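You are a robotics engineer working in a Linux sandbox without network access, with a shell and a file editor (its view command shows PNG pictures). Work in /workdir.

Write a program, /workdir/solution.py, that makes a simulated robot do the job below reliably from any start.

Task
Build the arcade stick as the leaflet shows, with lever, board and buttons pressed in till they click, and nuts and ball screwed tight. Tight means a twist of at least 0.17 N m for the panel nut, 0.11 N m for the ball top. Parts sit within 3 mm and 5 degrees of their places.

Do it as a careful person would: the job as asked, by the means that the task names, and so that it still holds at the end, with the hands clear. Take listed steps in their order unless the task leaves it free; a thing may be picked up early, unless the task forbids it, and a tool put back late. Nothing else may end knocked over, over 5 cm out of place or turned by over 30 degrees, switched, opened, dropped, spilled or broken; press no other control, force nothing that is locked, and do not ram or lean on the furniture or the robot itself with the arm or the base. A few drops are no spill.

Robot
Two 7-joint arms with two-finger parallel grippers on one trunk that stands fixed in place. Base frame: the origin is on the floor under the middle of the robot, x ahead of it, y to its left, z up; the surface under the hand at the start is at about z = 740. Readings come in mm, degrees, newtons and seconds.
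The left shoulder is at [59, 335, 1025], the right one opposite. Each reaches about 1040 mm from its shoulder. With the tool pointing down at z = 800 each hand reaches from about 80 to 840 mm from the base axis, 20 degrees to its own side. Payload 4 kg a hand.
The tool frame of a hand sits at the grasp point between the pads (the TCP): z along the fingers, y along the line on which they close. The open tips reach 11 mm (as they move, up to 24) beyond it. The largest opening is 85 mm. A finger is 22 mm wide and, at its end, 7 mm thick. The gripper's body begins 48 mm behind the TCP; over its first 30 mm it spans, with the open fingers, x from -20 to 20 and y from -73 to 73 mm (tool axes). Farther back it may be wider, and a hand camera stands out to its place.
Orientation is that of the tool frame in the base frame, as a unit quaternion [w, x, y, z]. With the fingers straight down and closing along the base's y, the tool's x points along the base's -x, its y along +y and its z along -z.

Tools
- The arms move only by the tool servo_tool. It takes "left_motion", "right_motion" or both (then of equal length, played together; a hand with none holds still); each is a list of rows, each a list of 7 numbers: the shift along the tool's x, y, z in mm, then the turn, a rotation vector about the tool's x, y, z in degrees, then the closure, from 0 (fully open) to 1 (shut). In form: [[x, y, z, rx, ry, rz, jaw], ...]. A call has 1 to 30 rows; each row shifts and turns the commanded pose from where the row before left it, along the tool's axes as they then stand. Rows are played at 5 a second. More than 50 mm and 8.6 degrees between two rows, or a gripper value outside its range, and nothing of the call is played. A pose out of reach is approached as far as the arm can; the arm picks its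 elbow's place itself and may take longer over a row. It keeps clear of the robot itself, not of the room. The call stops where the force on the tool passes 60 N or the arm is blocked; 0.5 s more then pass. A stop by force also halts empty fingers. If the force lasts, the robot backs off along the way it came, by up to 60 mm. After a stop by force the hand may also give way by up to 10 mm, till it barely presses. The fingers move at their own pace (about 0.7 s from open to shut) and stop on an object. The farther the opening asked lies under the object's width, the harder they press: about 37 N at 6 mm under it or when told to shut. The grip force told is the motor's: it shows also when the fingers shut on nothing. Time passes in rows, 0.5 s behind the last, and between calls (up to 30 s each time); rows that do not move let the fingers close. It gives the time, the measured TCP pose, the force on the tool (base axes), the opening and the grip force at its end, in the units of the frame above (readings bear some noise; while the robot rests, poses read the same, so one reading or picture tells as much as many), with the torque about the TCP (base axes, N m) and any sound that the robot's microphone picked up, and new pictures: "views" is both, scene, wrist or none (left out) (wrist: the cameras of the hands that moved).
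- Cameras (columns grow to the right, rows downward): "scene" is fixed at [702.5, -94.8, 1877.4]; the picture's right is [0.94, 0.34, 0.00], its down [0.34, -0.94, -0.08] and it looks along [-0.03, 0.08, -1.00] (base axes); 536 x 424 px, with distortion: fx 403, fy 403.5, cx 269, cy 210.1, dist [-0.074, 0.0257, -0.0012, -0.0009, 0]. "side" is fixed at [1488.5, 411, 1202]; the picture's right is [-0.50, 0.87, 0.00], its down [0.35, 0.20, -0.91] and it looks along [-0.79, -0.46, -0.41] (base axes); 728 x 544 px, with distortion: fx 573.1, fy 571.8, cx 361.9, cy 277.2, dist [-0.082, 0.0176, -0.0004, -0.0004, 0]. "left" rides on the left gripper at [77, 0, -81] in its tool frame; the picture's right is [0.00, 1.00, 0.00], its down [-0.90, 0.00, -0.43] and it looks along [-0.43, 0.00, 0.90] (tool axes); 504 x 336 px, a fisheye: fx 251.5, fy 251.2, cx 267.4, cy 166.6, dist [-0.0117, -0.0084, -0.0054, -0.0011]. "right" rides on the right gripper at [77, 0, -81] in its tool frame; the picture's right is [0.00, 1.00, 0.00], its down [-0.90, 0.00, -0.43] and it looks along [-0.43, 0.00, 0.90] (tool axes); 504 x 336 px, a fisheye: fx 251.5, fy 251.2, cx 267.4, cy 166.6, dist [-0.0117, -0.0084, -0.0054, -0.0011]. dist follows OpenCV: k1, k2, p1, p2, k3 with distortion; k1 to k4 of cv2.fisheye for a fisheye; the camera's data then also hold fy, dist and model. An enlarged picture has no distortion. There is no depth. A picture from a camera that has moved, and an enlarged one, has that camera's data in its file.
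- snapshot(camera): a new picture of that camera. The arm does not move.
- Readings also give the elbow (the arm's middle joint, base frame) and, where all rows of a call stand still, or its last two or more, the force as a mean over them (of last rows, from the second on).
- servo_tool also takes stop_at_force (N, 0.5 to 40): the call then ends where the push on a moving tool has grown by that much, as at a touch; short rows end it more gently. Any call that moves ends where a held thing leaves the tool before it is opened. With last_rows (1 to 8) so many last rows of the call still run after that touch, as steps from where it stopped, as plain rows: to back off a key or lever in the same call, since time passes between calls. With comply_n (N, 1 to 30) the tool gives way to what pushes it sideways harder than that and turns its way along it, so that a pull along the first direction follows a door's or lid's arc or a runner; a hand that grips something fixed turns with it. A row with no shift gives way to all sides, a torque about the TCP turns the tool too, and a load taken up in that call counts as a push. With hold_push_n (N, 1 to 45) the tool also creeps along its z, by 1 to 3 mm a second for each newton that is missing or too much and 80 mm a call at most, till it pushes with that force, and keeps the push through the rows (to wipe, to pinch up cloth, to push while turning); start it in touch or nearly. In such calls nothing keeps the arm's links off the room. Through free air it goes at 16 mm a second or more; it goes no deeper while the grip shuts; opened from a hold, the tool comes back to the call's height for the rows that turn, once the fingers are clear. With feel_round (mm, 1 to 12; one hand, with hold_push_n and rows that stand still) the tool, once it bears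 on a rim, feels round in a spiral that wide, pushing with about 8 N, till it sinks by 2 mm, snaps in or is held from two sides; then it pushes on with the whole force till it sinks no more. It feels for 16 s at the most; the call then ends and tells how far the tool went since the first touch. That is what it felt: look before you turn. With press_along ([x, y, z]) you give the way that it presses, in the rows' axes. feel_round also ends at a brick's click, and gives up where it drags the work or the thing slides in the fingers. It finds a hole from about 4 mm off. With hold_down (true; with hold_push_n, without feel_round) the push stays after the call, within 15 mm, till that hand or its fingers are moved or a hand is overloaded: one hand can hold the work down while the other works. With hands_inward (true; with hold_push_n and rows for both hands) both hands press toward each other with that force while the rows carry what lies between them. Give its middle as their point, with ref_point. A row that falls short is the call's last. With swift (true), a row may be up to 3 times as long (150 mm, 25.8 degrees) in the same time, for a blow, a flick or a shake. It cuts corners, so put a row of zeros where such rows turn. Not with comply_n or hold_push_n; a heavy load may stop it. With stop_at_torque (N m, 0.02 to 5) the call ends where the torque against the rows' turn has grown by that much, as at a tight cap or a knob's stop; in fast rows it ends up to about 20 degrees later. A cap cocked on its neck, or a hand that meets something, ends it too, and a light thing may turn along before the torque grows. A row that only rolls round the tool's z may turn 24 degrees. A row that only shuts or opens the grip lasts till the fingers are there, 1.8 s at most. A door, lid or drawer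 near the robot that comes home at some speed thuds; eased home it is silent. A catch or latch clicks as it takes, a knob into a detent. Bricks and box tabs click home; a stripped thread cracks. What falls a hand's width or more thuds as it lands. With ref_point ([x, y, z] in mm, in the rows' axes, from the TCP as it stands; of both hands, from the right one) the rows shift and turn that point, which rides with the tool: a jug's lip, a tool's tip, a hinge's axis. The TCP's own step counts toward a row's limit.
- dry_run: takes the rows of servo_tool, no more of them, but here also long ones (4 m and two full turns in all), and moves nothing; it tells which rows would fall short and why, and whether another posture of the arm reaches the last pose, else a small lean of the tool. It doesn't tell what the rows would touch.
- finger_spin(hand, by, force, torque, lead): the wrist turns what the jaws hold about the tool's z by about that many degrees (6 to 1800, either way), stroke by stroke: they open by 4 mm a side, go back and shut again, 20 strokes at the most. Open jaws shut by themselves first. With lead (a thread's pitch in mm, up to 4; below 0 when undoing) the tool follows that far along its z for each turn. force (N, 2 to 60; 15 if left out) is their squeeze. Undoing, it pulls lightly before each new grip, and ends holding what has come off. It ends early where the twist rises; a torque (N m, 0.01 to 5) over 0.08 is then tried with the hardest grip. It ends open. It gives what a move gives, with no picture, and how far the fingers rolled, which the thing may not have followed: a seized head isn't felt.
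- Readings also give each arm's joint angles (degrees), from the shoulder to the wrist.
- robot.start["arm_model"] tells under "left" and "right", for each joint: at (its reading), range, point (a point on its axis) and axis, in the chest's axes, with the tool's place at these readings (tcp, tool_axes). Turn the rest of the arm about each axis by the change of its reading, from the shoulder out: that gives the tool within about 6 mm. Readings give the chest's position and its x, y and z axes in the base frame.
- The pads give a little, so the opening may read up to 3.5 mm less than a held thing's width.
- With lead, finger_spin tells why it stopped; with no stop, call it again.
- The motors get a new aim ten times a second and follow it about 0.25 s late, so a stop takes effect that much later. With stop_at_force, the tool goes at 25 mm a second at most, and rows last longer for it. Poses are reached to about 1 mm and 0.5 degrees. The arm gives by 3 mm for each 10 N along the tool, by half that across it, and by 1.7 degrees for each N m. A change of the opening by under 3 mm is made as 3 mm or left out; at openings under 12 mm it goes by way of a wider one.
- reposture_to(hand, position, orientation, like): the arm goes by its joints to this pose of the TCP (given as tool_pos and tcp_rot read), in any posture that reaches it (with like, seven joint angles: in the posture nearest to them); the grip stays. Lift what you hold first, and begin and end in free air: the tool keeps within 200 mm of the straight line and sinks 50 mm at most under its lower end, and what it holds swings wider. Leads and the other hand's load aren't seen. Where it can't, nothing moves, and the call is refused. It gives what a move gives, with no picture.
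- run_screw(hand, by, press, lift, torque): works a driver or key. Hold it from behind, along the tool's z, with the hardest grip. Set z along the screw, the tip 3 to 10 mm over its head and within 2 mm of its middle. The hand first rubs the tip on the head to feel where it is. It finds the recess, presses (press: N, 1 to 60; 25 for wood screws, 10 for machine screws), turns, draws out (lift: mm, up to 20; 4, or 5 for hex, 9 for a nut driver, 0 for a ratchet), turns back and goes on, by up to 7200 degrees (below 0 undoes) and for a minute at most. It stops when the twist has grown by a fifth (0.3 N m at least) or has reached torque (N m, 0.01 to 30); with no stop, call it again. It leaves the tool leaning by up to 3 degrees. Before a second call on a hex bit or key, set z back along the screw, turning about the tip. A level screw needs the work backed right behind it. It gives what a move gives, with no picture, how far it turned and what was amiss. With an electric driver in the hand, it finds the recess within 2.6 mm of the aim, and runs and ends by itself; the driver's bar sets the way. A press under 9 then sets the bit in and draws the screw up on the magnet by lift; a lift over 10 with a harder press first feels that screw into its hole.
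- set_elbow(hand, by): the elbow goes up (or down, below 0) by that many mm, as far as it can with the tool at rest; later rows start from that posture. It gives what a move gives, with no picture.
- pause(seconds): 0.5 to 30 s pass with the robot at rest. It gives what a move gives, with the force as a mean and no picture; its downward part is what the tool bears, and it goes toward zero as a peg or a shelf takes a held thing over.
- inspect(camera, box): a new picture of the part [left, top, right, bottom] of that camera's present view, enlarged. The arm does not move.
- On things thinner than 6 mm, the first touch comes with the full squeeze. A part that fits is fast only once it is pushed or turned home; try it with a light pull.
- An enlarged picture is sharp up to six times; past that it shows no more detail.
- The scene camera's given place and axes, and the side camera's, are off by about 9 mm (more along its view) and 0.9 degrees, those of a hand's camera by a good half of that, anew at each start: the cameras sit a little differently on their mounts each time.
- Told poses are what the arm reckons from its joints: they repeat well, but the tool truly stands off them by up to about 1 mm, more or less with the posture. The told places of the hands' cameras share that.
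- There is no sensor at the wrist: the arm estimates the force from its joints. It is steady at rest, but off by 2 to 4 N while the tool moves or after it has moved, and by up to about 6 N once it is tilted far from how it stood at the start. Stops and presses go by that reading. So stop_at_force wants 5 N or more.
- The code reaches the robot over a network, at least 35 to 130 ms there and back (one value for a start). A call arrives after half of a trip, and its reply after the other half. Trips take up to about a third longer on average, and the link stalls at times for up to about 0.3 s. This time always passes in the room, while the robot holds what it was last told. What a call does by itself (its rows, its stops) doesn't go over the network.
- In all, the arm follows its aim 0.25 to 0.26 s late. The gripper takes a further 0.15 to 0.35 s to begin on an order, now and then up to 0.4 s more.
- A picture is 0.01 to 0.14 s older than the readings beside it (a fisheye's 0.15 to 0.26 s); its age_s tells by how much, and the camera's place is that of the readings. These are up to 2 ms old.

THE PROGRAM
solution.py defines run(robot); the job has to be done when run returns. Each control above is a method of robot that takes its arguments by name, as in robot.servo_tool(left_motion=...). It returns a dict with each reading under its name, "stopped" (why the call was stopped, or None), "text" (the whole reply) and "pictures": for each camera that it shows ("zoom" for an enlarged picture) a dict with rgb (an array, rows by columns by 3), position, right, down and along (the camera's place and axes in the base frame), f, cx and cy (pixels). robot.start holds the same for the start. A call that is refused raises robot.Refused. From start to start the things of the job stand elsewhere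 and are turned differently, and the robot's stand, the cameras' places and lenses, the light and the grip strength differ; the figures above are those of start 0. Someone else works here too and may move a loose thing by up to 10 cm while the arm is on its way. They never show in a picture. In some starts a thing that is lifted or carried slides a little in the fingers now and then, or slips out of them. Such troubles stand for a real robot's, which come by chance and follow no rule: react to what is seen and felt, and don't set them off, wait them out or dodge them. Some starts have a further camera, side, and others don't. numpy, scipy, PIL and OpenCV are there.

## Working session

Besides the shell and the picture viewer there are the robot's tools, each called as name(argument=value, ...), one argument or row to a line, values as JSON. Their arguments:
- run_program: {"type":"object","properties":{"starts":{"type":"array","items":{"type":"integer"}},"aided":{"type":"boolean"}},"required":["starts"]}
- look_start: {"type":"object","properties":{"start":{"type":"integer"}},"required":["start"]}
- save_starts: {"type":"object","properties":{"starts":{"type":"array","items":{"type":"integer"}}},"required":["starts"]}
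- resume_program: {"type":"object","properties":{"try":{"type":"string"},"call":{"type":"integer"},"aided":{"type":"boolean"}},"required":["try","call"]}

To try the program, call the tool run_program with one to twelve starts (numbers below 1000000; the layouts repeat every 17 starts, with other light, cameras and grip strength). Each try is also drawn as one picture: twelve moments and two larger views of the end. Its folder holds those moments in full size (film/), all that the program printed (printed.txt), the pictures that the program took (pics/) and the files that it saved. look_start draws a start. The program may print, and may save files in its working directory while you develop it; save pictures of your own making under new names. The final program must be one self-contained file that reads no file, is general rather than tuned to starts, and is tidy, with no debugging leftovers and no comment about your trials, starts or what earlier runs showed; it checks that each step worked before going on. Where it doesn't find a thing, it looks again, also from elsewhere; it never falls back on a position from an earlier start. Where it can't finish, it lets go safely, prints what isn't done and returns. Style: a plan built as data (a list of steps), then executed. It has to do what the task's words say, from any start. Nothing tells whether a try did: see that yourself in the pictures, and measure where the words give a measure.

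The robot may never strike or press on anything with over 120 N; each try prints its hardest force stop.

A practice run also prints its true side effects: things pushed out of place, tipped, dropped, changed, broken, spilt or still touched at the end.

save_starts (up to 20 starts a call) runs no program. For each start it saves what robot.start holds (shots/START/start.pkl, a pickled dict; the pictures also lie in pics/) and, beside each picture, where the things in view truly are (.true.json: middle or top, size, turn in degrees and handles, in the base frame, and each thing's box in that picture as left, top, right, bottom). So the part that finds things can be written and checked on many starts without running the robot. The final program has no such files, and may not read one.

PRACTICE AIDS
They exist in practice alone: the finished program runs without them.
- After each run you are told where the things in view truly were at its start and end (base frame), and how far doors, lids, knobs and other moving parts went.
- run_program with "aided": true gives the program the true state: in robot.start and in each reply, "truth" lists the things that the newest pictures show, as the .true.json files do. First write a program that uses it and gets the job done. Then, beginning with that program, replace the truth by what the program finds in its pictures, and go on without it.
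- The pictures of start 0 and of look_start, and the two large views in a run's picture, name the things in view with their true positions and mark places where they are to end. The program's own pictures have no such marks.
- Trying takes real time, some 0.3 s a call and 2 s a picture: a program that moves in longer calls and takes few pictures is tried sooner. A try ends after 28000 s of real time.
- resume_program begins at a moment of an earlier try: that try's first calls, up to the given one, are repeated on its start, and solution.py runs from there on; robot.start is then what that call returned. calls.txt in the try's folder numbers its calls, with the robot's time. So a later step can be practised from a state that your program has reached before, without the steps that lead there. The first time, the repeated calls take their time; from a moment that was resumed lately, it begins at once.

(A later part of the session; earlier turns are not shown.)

run_program(
  starts=[11],
  aided=true,
)

```text
start 11: the program ran to its end; ended at 2 s after 16 calls; force stops 0; side effects: none; picture: runs/003_start11/film.png
truly, at the start (base frame, mm): arcade stick case middle [708.0, 97.0, 773.0], turned -77.0 degrees; top panel middle [1013.0, 147.0, 754.0], turned -152.0 degrees; shaft sleeve middle [439.0, -189.0, 760.0], turned -68.0 degrees; dust cover middle [387.0, 206.0, 746.0], turned -82.0 degrees; lever unit middle [1028.0, -59.0, 766.0], turned -163.0 degrees; encoder board middle [890.0, -39.0, 746.0], turned 87.0 degrees; arcade button middle [367.0, -156.0, 757.0], turned 178.0 degrees; arcade button middle [417.0, 63.0, 757.0], turned -13.0 degrees; arcade button middle [397.0, -39.0, 757.0], turned 117.0 degrees; arcade button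 middle [656.0, 348.0, 757.0], turned 162.0 degrees; arcade button middle [476.0, 255.0, 757.0], turned 5.0 degrees; arcade button middle [491.0, 180.0, 757.0], turned 150.0 degrees; arcade button middle [304.0, -48.0, 757.0], turned -93.0 degrees; arcade button middle [409.0, 266.0, 757.0], turned 10.0 degrees; small button middle [543.0, -51.0, 753.0], turned -47.0 degrees; small button middle [542.0, 30.0, 753.0], turned -61.0 degrees
truly, at the end (base frame, mm): arcade stick case middle [708.0, 97.0, 773.0], turned -77.0 degrees; top panel middle [1013.0, 147.0, 754.0], turned -152.0 degrees; shaft sleeve middle [439.0, -189.0, 760.0], turned -68.0 degrees; dust cover middle [387.0, 206.0, 746.0], turned -82.0 degrees; lever unit middle [1028.0, -59.0, 766.0], turned -163.0 degrees; encoder board middle [890.0, -39.0, 746.0], turned 87.0 degrees; arcade button middle [367.0, -156.0, 757.0], turned 178.0 degrees; arcade button middle [417.0, 63.0, 757.0], turned -13.0 degrees; arcade button middle [397.0, -39.0, 757.0], turned 117.0 degrees; arcade button middle [656.0, 348.0, 757.0], turned 162.0 degrees; arcade button middle [476.0, 255.0, 757.0], turned 5.0 degrees; arcade button middle [491.0, 180.0, 757.0], turned 150.0 degrees; arcade button middle [304.0, -48.0, 757.0], turned -93.0 degrees; arcade button middle [409.0, 266.0, 757.0], turned 10.0 degrees; small button middle [543.0, -51.0, 753.0], turned -47.0 degrees; small button middle [542.0, 30.0, 753.0], turned -61.0 degrees
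<class 'list'> [{'name': 'arcade stick case', 'centre': [708.0, 97.0, 773.0], 'size': [260.0, 170.0, 66.0], 'yaw': -77.0, 'tilt': 0, 'foot_top_z': [740.0, 806.0]}, {'name': 'top panel', 'centre': [1013.0, 147.0, 754.0], 'size': [260.0, 170.0, 4.0], 'yaw': -152.0, 'tilt': 0, 'foot_top_z': [752.0, 756.0]}, {'name': 'shaft sleeve', 'centre': [439.0, -189.0, 760.0], 'size': [14.0, 14.0, 41.0], 'yaw': -68.0, 'tilt': 0, 'foot_top_z': [740.0, 781.0]}, {'name': 'dust cover', 'centre': [387.0, 206.0, 746.0], 'size': [38.0, 38.0, 12.0], 'yaw': -82.0, 'tilt': 0, 'foot_top_z': [740.0, 751.0]}, {'name': 'lever unit', 'centre': [1028.0, -59.0, 766.0], 'size': [52.0, 52.0, 88.0], 'yaw': -163.0, 'tilt': 90, 'foot_top_z': [740.0, 792.0]}, {'name': 'encoder board', 'centre': [890.0, -39.0, 746.0], 'size': [60.0, 34.0, 13.0], 'yaw': 87.0, 'tilt': 0, 'foot_top_z': [740.0, 753.0]}, {'name': 'arcade button', 'centre': [367.0, -156.0, 757.0], 'size': [34.0, 34.0, 34.0], 'yaw': 178.0, 'tilt': 0, 'foot_top_z': [740.0, 774.0]}, {'name': 'arcade button', 'centre': [417.0, 63.0, 757.0], 'size': [34.0, 34.0, 34.0], 'yaw': -13.0, 'tilt': 0, 'foot_top_z': [740.0, 774.0]}, {'name': 'arcade button', 'centre': [397.0, -39.0, 757.0], 'size': [34.0, 34.0, 34.0], 'yaw': 117.0, 'tilt': 0, 'foot_top_z': [740.0, 774.0]}, {'name': 'arcade button', 'centre': [656.0, 348.0, 757.0], 'size': [34.0, 34.0, 34.0], 'yaw': 162.0, 'tilt': 0, 'foot_top_z': [740.0, 774.0]}, {'name': 'arcade button', 'centre': [476.0, 255.0, 757.0], 'size': [34.0, 34.0, 34.0], 'yaw': 5.0, 'tilt': 0, 'foot_top_z': [740.0, 774.0]}, {'name': 'arcade button', 'centre': [491.0, 180.0, 757.0], 'size': [34.0, 34.0, 34.0], 'yaw': 150.0, 'tilt': 0, 'foot_top_z': [740.0, 774.0]}, {'name': 'arcade button', 'centre': [304.0, -48.0, 757.0], 'size': [34.0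, 34.0, 34.0], 'yaw': -93.0, 'tilt': 0, 'foot_top_z': [740.0, 774.0]}, {'name': 'arcade button', 'centre': [409.0, 266.0, 757.0], 'size': [34.0, 34.0, 34.0], 'yaw': 10.0, 'tilt': 0, 'foot_top_z': [740.0, 774.0]}, {'name': 'small button', 'centre': [543.0, -51.0, 753.0], 'size': [28.0, 28.0, 34.0], 'yaw': -47.0, 'tilt': 85, 'foot_top_z': [738.0, 768.0]}, {'name': 'small button', 'centre': [542.0, 30.0, 753.0], 'size': [28.0, 28.0, 34.0], 'yaw': -61.0, 'tilt': 85, 'foot_top_z': [738.0, 768.0]}]
```

```bash
cd /workdir; cat > mont.py <<'EOF'
import sys,cv2,numpy as np
def mont(files,out,cols=3,w=536,label=True):
    ims=[]
    for f in files:
        im=cv2.imread(f) if isinstance(f,str) else f
        s=w/im.shape[1]
        im=cv2.resize(im,None,fx=s,fy=s,interpolation=cv2.INTER_AREA if s<1 else cv2.INTER_CUBIC)
        if label and isinstance(f,str): cv2.putText(im,f.split('/')[-1][:-4],(3,14),0,0.5,(255,255,0),1)
        ims.append(im)
    h=max(i.shape[0] for i in ims); w=max(i.shape[1] for i in ims)
    rows=(len(ims)+cols-1)//cols
    M=np.zeros((rows*h,cols*w,3),np.uint8)
    for k,i in enumerate(ims): M[k//cols*h:k//cols*h+i.shape[0],k%cols*w:k%cols*w+i.shape[1]]=i
    cv2.imwrite(out,M)
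if __name__=='__main__':
    mont(sys.argv[4:],sys.argv[1],int(sys.argv[2]),int(sys.argv[3]))
EOF
python3 mont.py tmp/a.png 3 536 runs/003_start11/scene_*.png;python3 mont.py tmp/b.png 3 600 runs/003_start11/side_*.png
```

```text
(no output)
```

View /workdir/tmp/a.png

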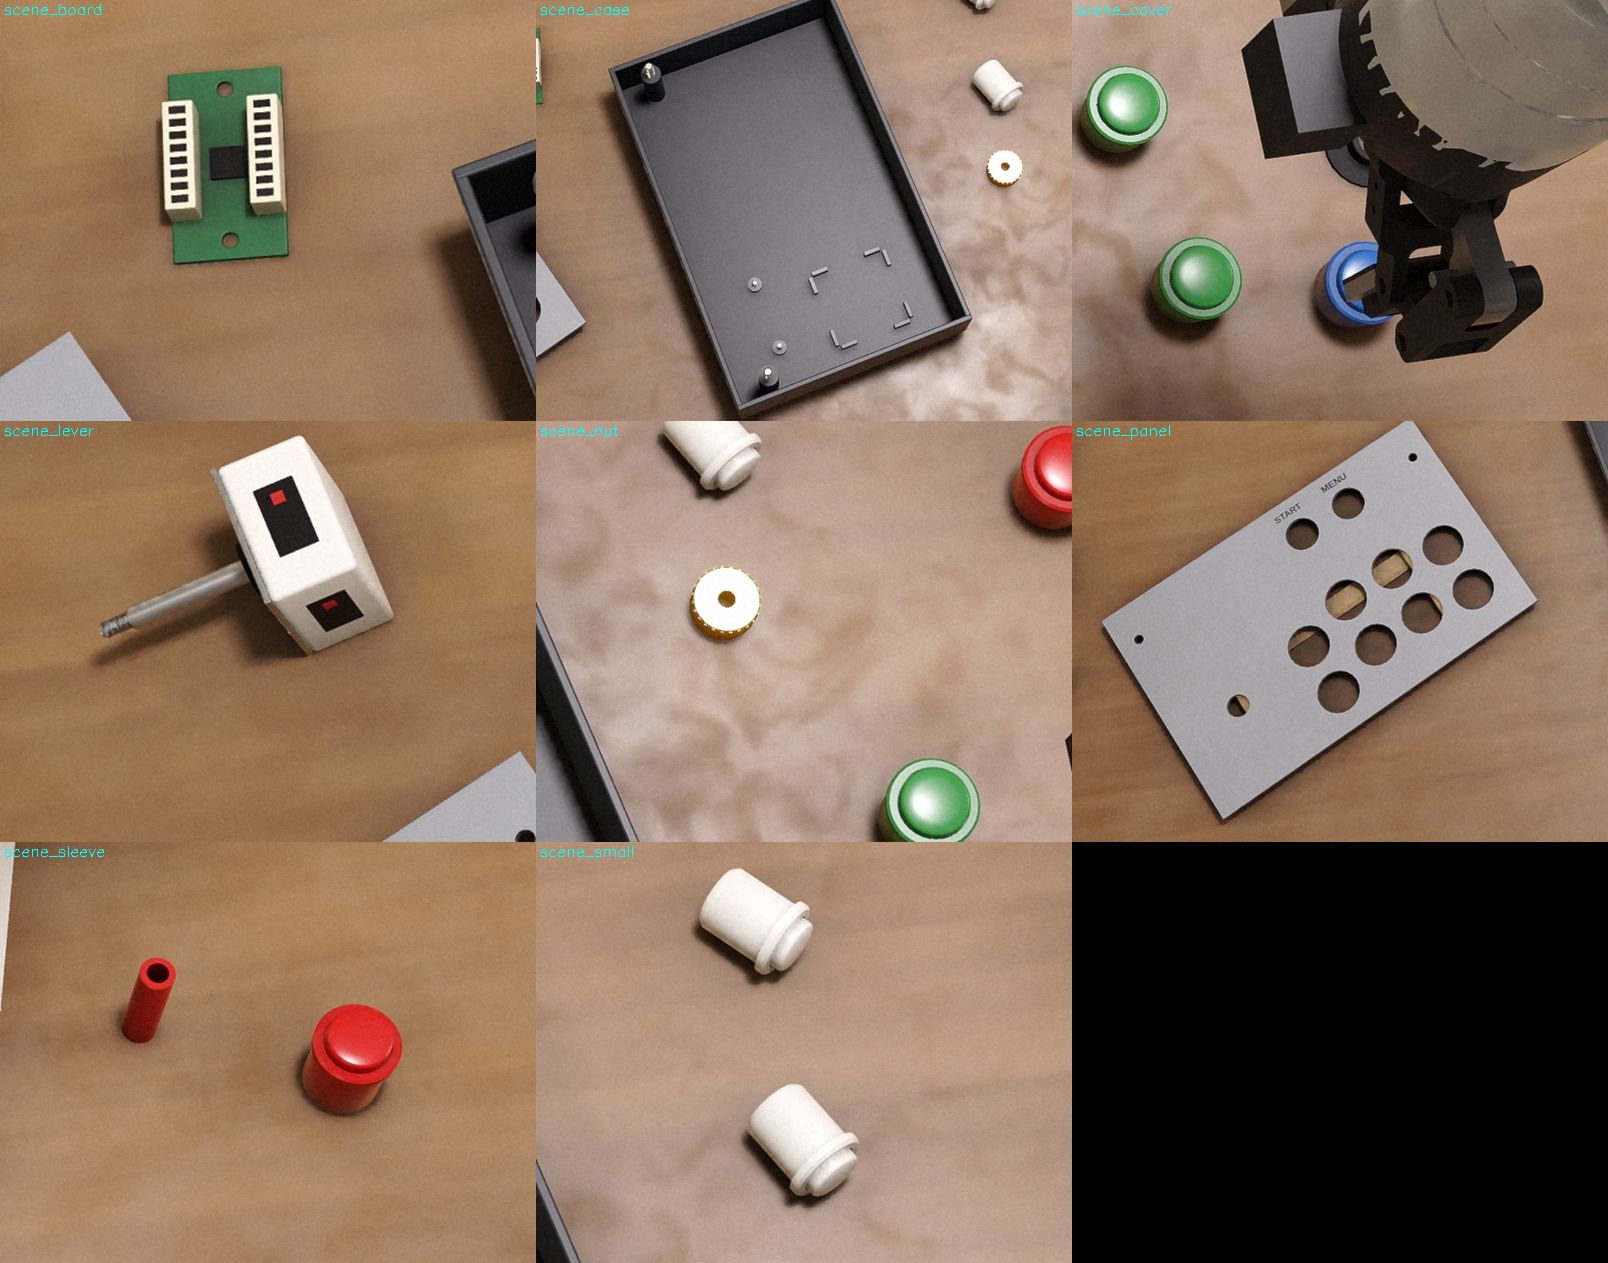

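View /workdir/tmp/b.png

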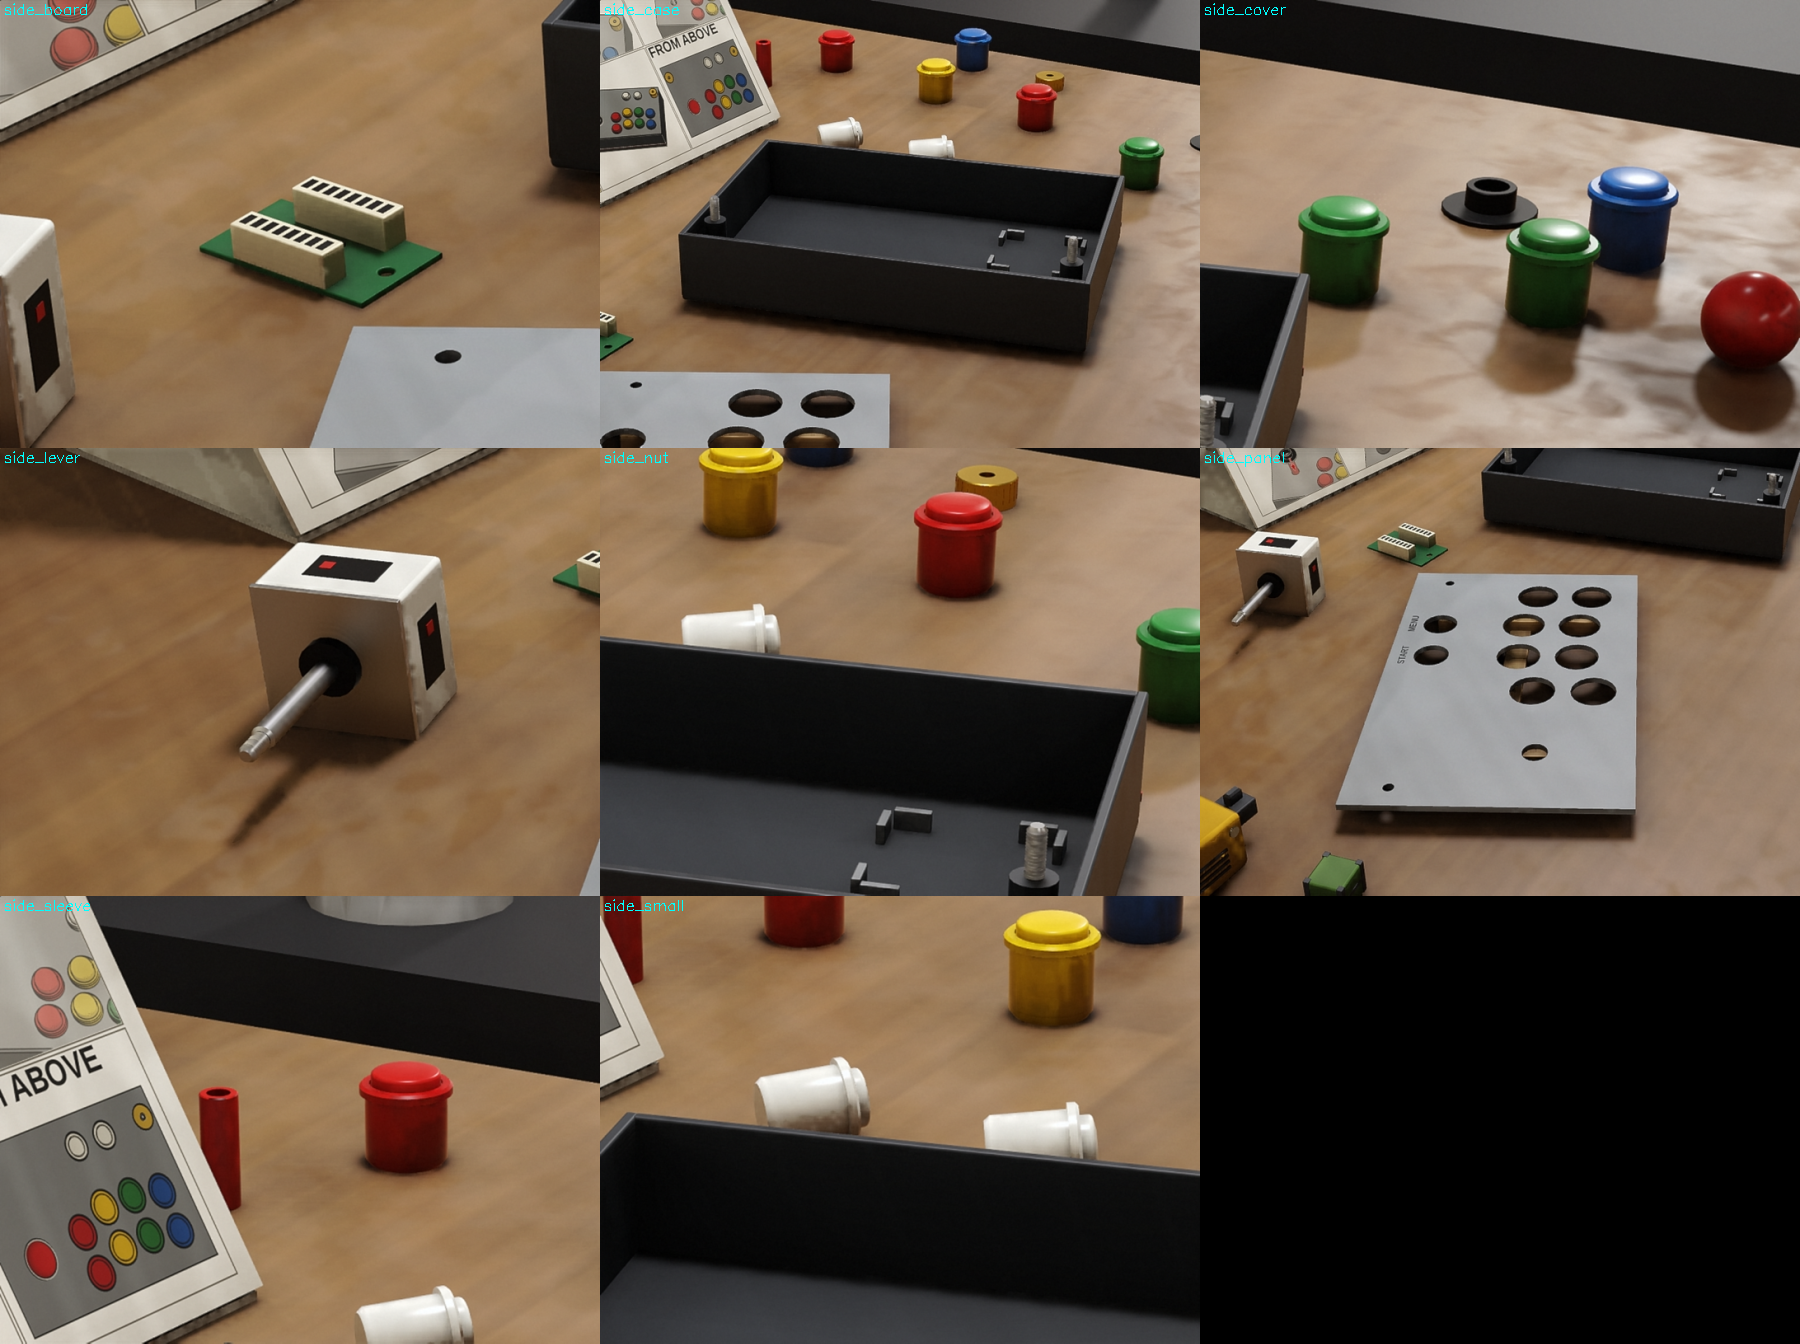

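```bash
cd /workdir; cat > tmp/leaf.py <<'EOF'
import pickle,cv2,numpy as np,json
def proj(c,P):
    d=np.asarray(P,float)-c['position']
    x=d@c['right']/(d@c['along']); y=d@c['down']/(d@c['along'])
    k=c['dist']; r=x*x+y*y; s=1+k[0]*r+k[1]*r*r
    return np.stack([c['cx']+c['f']*(x*s+2*k[2]*x*y+k[3]*(r+2*x*x)), c['cy']+c['fy']*(y*s+k[2]*(r+2*y*y)+2*k[3]*x*y)],-1)
out=[]
for s in range(17):
    c=pickle.load(open(f'shots/{s}/start.pkl','rb'))['pictures']['scene']
    xs=np.arange(100,1300,2.5); ys=np.arange(600,-650,-2.5)
    X,Y=np.meshgrid(xs,ys)
    uv=proj(c,np.stack([X,Y,X*0+740],-1)).astype(np.float32)
    im=cv2.remap(c['rgb'],uv[...,0],uv[...,1],cv2.INTER_LINEAR)[...,::-1].copy()
    for x in range(200,1300,200): cv2.line(im,(int((x-100)/2.5),0),(int((x-100)/2.5),500),(255,255,0),1); cv2.putText(im,str(x),(int((x-100)/2.5),10),0,.35,(0,255,255))
    for y in range(-600,600,200): cv2.line(im,(0,int((600-y)/2.5)),(480,int((600-y)/2.5)),(255,255,0),1); cv2.putText(im,str(y),(0,int((600-y)/2.5)),0,.35,(0,255,255))
    cv2.putText(im,str(s),(440,40),0,.8,(0,0,255),2)
    out.append(im)
import sys; sys.path.insert(0,'.')
from mont import mont
mont(out,'tmp/a.png',5,380)
EOF
python3 tmp/leaf.py
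```

```text
(no output)
```

View /workdir/tmp/a.png

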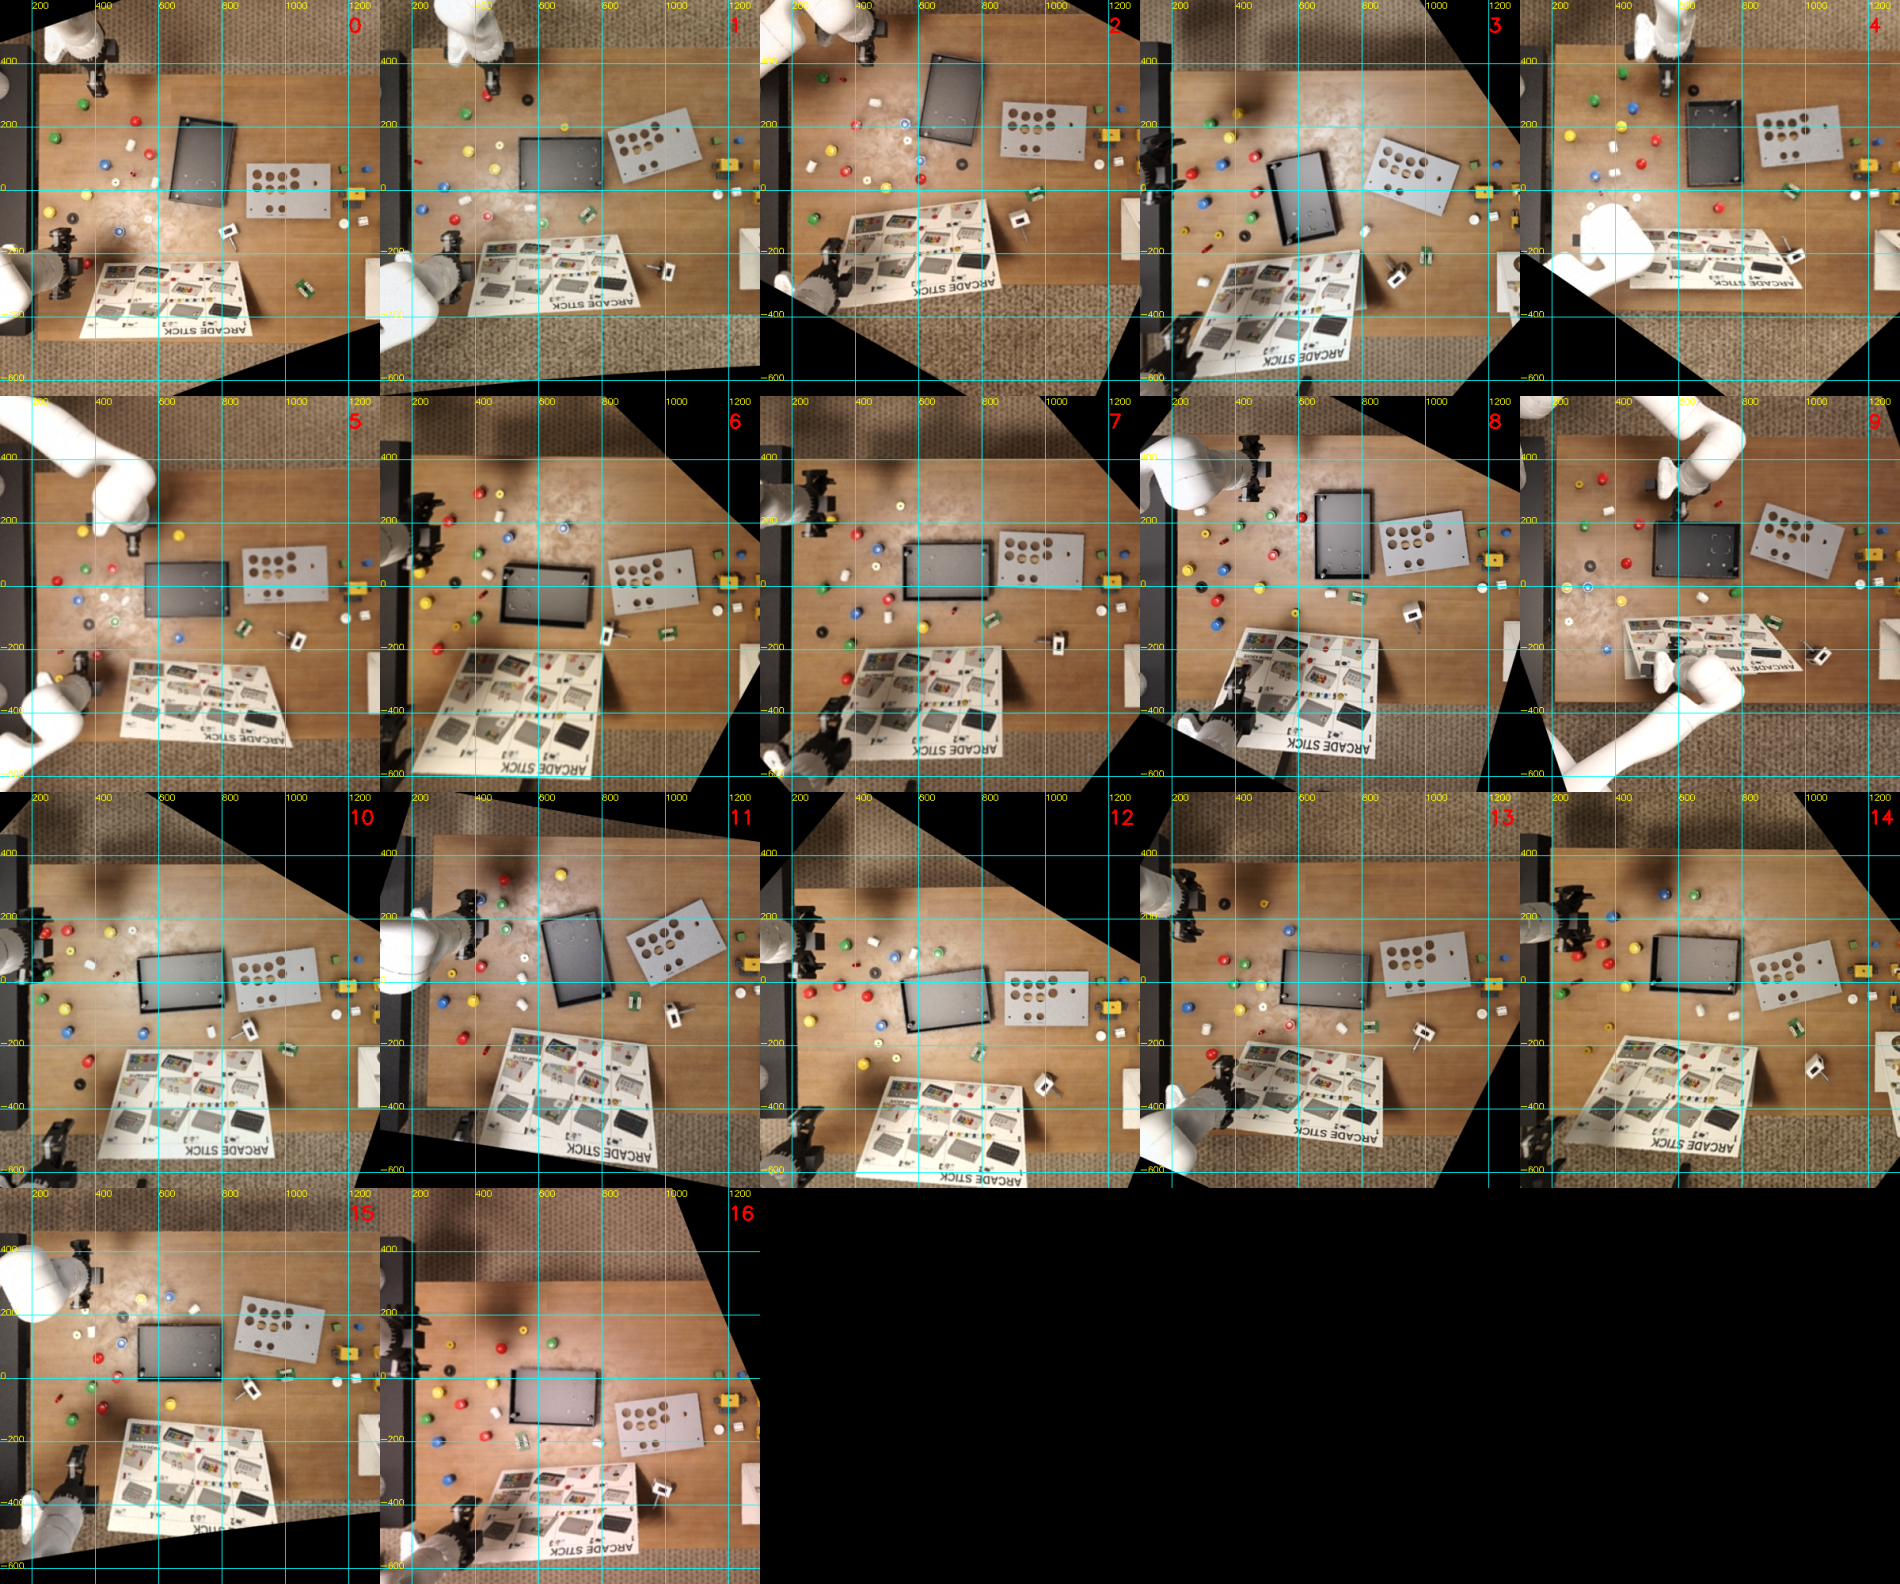

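```bash
cd /workdir; python3 -c "
import pickle,cv2,numpy as np
from mont import mont
ims=[pickle.load(open(f'shots/{s}/start.pkl','rb'))['pictures']['side']['rgb'][...,::-1] for s in [1,3,9,12,14,16]]
mont(ims,'tmp/b.png',3,640)
for s in range(17): print(s,pickle.load(open(f'shots/{s}/start.pkl','rb'))['pictures']['side']['position'])
"
```

```text
0 [1488.5  411.  1202. ]
1 [1492.8  500.4 1144. ]
2 [1275.   890.8 1293.3]
3 [1495.8  589.9 1226.4]
4 [1455.9  544.1 1303.8]
5 [1563.7  470.2 1223. ]
6 [1466.   627.1 1099.9]
7 [1311.6  753.5 1266.6]
8 [  -3.8  731.  1092.3]
9 [1419.   551.2 1233.5]
10 [-160.8  260.6 1228.7]
11 [1528.5  515.6 1194. ]
12 [-153.2  196.5 1231.2]
13 [1760.8  705.3 1325.2]
14 [1376.   663.6 1242.3]
15 [1816.1  716.1 1391.8]
16 [ -60.5  367.5 1246.4]
```

View /workdir/tmp/b.png

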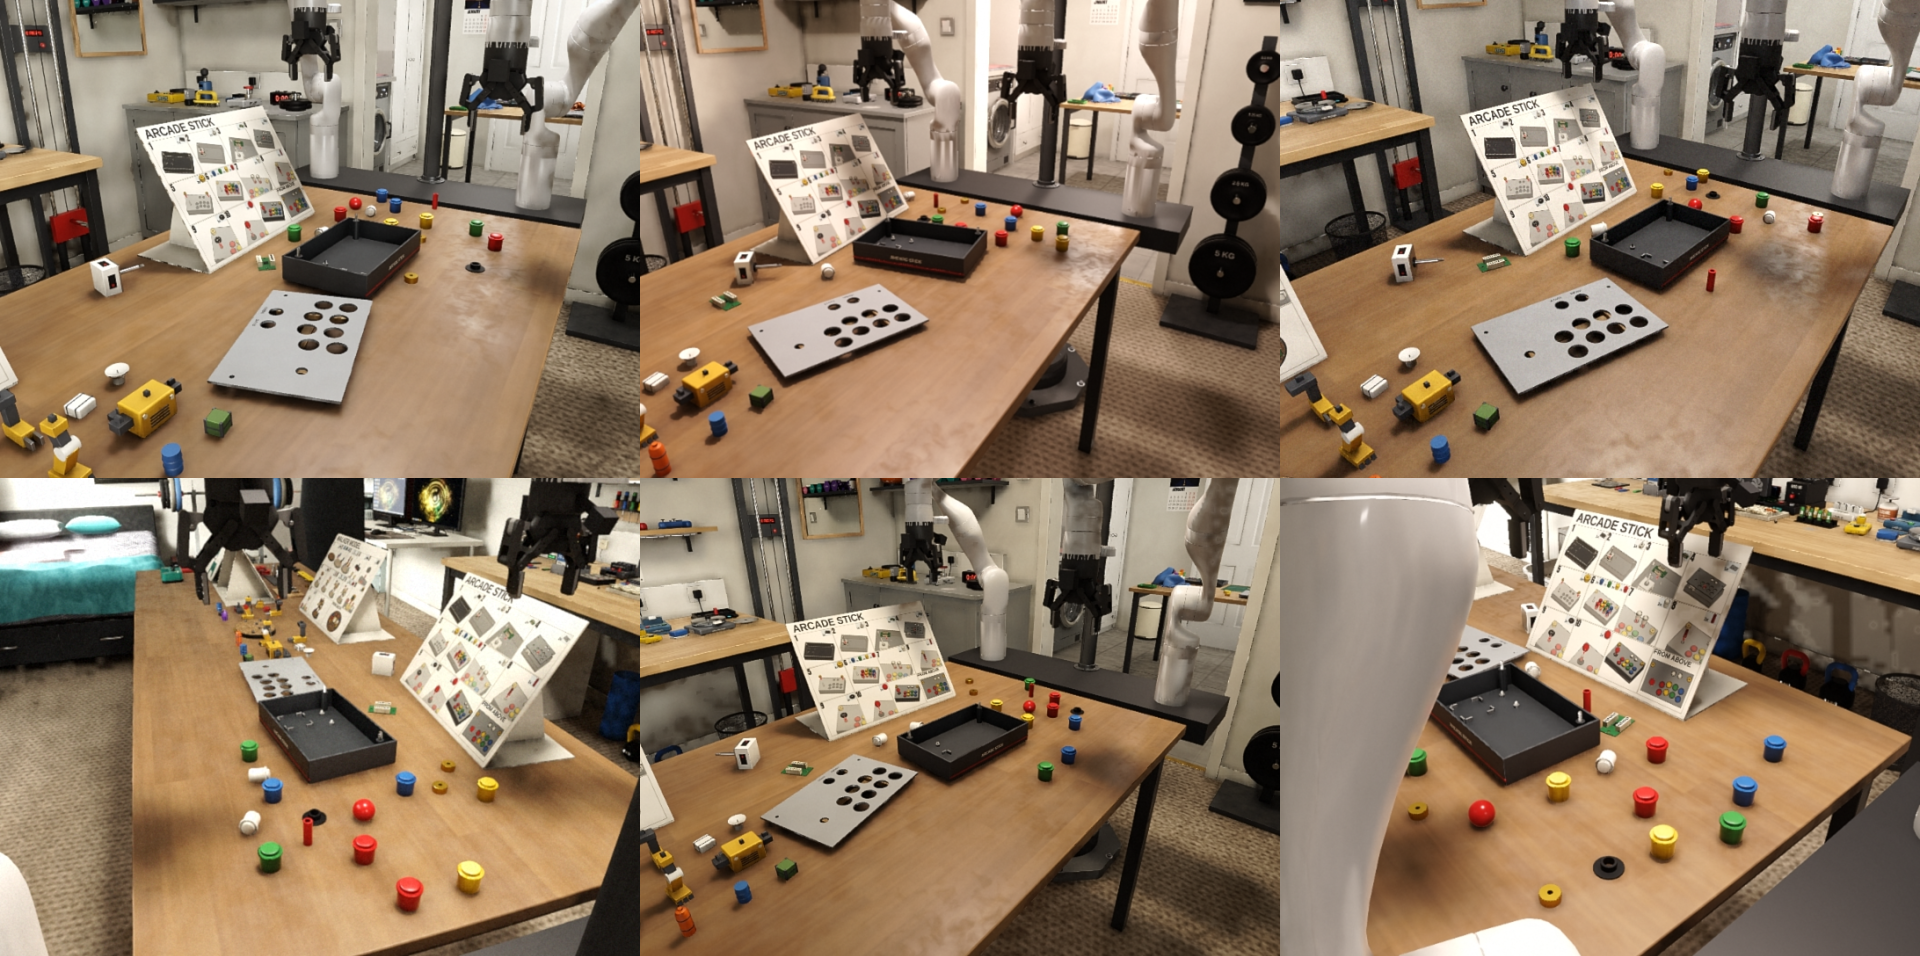

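```bash
cd /workdir; cat > tmp/leaf2.py <<'EOF'
import pickle,cv2,numpy as np,json
from scipy.optimize import least_squares
def proj(c,P):
    d=np.asarray(P,float)-c['position']
    x=d@c['right']/(d@c['along']); y=d@c['down']/(d@c['along'])
    k=c['dist']; r=x*x+y*y; s=1+k[0]*r+k[1]*r*r
    return np.stack([c['cx']+c['f']*(x*s+2*k[2]*x*y+k[3]*(r+2*x*x)), c['cy']+c['fy']*(y*s+k[2]*(r+2*y*y)+2*k[3]*x*y)],-1)
def corners(p,W,H,t):
    x,y,a=p
    u=np.array([np.cos(a),np.sin(a),0]); v=np.array([np.sin(a),-np.cos(a),0])*np.sin(t)+np.array([0,0,np.cos(t)])
    o=np.array([x,y,741.])
    return np.array([o-u*W/2,o+u*W/2,o+u*W/2+v*H,o-u*W/2+v*H])
D={}
for s in range(17):
    c=pickle.load(open(f'shots/{s}/start.pkl','rb'))['pictures']['scene']
    im=c['rgb'].astype(float)
    m=((im.min(2)>130)&(im.min(2)>.8*im.max(2))).astype(np.uint8)
    m=cv2.morphologyEx(m,cv2.MORPH_CLOSE,np.ones((3,3)))
    cs,_=cv2.findContours(m,cv2.RETR_EXTERNAL,cv2.CHAIN_APPROX_NONE)
    q=proj(c,[650,-280,880])
    for k in cs:
        if cv2.contourArea(k)>5000 and cv2.pointPolygonTest(cv2.convexHull(k),tuple(q),False)>0:
            ap=cv2.approxPolyDP(cv2.convexHull(k),5,True)[:,0]
            if len(ap)==4:
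                g=proj(c,corners([650,-200,0],420,297,.5))
                D[s]=(c,np.array([ap[np.argmin(np.linalg.norm(ap-x,axis=1))] for x in g]))
S=[]
for s in D:
    c,u=D[s]
    r=least_squares(lambda p:(proj(c,corners(p[:3],*p[3:]))-u).ravel(),[650,-200,0,420,297,.5])
    print(s,r.x.round(2),np.degrees(r.x[[2,5]]).round(1),round(r.cost,1))
EOF
python3 tmp/leaf2.py
```

```text
1 [ 6.3977e+02 -1.5591e+02  6.0000e-02  4.1225e+02  3.0840e+02  4.8000e-01] [ 3.5 27.3] 0.2
5 [ 7.2101e+02 -2.4580e+02 -6.0000e-02  4.1579e+02  3.0797e+02  4.8000e-01] [-3.3 27.5] 0.0
6 [ 6.7092e+02 -2.2135e+02 -5.0000e-02  2.8918e+02  5.1032e+02 -1.8000e-01] [ -2.7 -10.2] 22.8
10 [ 7.1320e+02 -2.1286e+02  1.0000e-02  4.1982e+02  2.9986e+02  5.2000e-01] [ 0.4 30.1] 1.1
12 [ 7.1747e+02 -3.2160e+02  2.9000e-01  3.9445e+02  3.3557e+02 -7.0000e-02] [16.7 -4.1] 1043.9
```

```bash
cd /workdir; mkdir -p src; cat > src/a_geom.py <<'EOF'
import math

import cv2
import numpy as np
from scipy.optimize import least_squares
from scipy.spatial.transform import Rotation

# ---------------------------------------------------------------- geometry

X, Y, Z = np.eye(3)


def unit(v):
    v = np.asarray(v, float)
    return v / (np.linalg.norm(v, axis=-1, keepdims=True) + 1e-12)


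def wrap(deg, period=360.0):
    return (deg + period / 2) % period - period / 2


def heading(deg):
    return np.array([math.cos(math.radians(deg)), math.sin(math.radians(deg)), 0.0])


def bearing(v):
    return math.degrees(math.atan2(v[1], v[0]))


def rot(vec_deg):
    return cv2.Rodrigues(np.radians(np.asarray(vec_deg, float)))[0]


def rotvec(R):
    return np.degrees(Rotation.from_matrix(R[:3, :3]).as_rotvec())


def frame(R=np.eye(3), p=(0, 0, 0)):
    T = np.eye(4)
    T[:3, :3], T[:3, 3] = R, p
    return T


def flat(x, y, z, yaw):
    return frame(rot(Z * yaw), (x, y, z))


def inverse(T):
    return frame(T[:3, :3].T, -T[:3, :3].T @ T[:3, 3])


def apply(T, P):
    return np.asarray(P, float) @ T[:3, :3].T + T[:3, 3]


def shifted(T, d):
    return frame(T[:3, :3], T[:3, 3] + d)


def backed(T, mm):
    return shifted(T, -mm * T[:3, 2])


def turned(T, vec_deg, pivot):
    R = rot(vec_deg)
    return frame(R @ T[:3, :3], pivot + R @ (T[:3, 3] - pivot))


def tool_pose(p, yaw, lean=0.0):
    """Fingers down with the camera towards yaw; lean swings the fingers towards the camera's side."""
    x = heading(yaw)
    return frame(np.column_stack([x, np.cross(-Z, x), -Z]) @ rot(Y * lean), p)


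def between(A, B, s):
    R = A[:3, :3] @ rot(s * rotvec(A[:3, :3].T @ B[:3, :3]))
    return frame(R, A[:3, 3] + s * (B[:3, 3] - A[:3, 3]))


def gap(A, B):
    return np.linalg.norm(A[:3, 3] - B[:3, 3]), np.linalg.norm(rotvec(A[:3, :3].T @ B[:3, :3]))
EOF
cat > tmp/leaf3.py <<'EOF'
exec(open('src/a_geom.py').read())
import pickle
def proj(c,P):
    d=np.asarray(P,float)-c['position']
    x=d@c['right']/(d@c['along']); y=d@c['down']/(d@c['along'])
    k=c['dist']; r=x*x+y*y; s=1+k[0]*r+k[1]*r*r
    return np.stack([c['cx']+c['f']*(x*s+2*k[2]*x*y+k[3]*(r+2*x*x)), c['cy']+c['fy']*(y*s+k[2]*(r+2*y*y)+2*k[3]*x*y)],-1)
def pts(W,H,t,inset):
    v=np.array([0,-np.sin(t),np.cos(t)]); s=np.linspace(0.03,.97,16)[:,None]
    a=-X*(W/2-inset)+v*inset;b=X*(W/2-inset)+v*inset;c=X*(W/2-inset)+v*(H-inset);d=-X*(W/2-inset)+v*(H-inset)
    return np.vstack([p+(q-p)*s for p,q in((a,b),(b,c),(c,d),(d,a))])
from scipy.optimize import minimize
from scipy.ndimage import map_coordinates
out=[];res={}
for s in range(17):
    c=pickle.load(open(f'shots/{s}/start.pkl','rb'))['pictures']['scene']
    g=cv2.GaussianBlur(c['rgb'].min(2).astype(np.float32),(0,0),.7)
    def sc(p,W=420,H=305,t=.49,ins=5):
        T=flat(p[0],p[1],741,p[2])
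        a=proj(c,apply(T,pts(W,H,t,ins)));b=proj(c,apply(T,pts(W,H,t,-ins)))
        d=map_coordinates(g,a.T[::-1],order=1,mode='nearest')-map_coordinates(g,b.T[::-1],order=1,mode='nearest')
        return -np.clip(d,0,90).mean()
    best=min((sc(p,ins=9),p) for p in [(x,y,a) for x in range(560,780,12) for y in range(-340,-20,10) for a in range(-8,9,4)])
    r=minimize(lambda p:sc(p[:3],p[3],p[4],np.radians(p[5]),3),[*best[1],420,305,28],method='Powell')
    print(s,r.x.round(1),r.fun.round(1))
    res[s]=r.x[:3]
pickle.dump(res,open('tmp/easels.pkl','wb'))
EOF
time python3 tmp/leaf3.py
```

```text
0 [ 639.1 -226.2    1.1  421.4  305.8   29.6] -73.5
1 [ 638.9 -151.     3.4  420.8  305.5   29.6] -70.0
2 [599.5 -53.    7.  425.7 306.2  29.7] -64.4
3 [ 587.8 -208.4    6.5  419.6  303.2   29.3] -70.7
4 [ 6.553e+02 -1.214e+02 -2.000e-01  4.156e+02  3.065e+02  2.950e+01] -52.5
5 [ 722.6 -239.8   -3.6  425.6  309.6   29.6] -67.0
6 [ 590.4 -201.    -2.3  428.1  307.1   29.1] -69.7
7 [ 653.8 -190.9    1.2  416.2  308.8   28.3] -58.0
8 [ 641.8 -146.8   -5.   417.7  299.8   30.8] -76.7
9 [633.9 -94.2   2.6 417.9 298.9  31.5] -55.0
10 [ 7.122e+02 -2.106e+02  1.000e-01  4.250e+02  2.998e+02  3.180e+01] -78.1
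11 [ 733.2 -169.6   -7.1  415.7  307.3   28.8] -61.0
12 [ 716.6 -311.4   -4.2  415.4  307.4   29. ] -82.2
13 [ 656.4 -220.8   -7.4  419.7  305.6   28. ] -48.3
14 [ 639.8 -185.1   -5.   421.5  299.2   31.1] -72.3
15 [ 713.2 -142.6   -4.8  419.7  305.2   28.5] -73.6
16 [ 694.4 -277.2    3.6  418.7  308.8   28.2] -54.5
real	0m12.660s
user	0m12.705s
sys	0m0.105s
```

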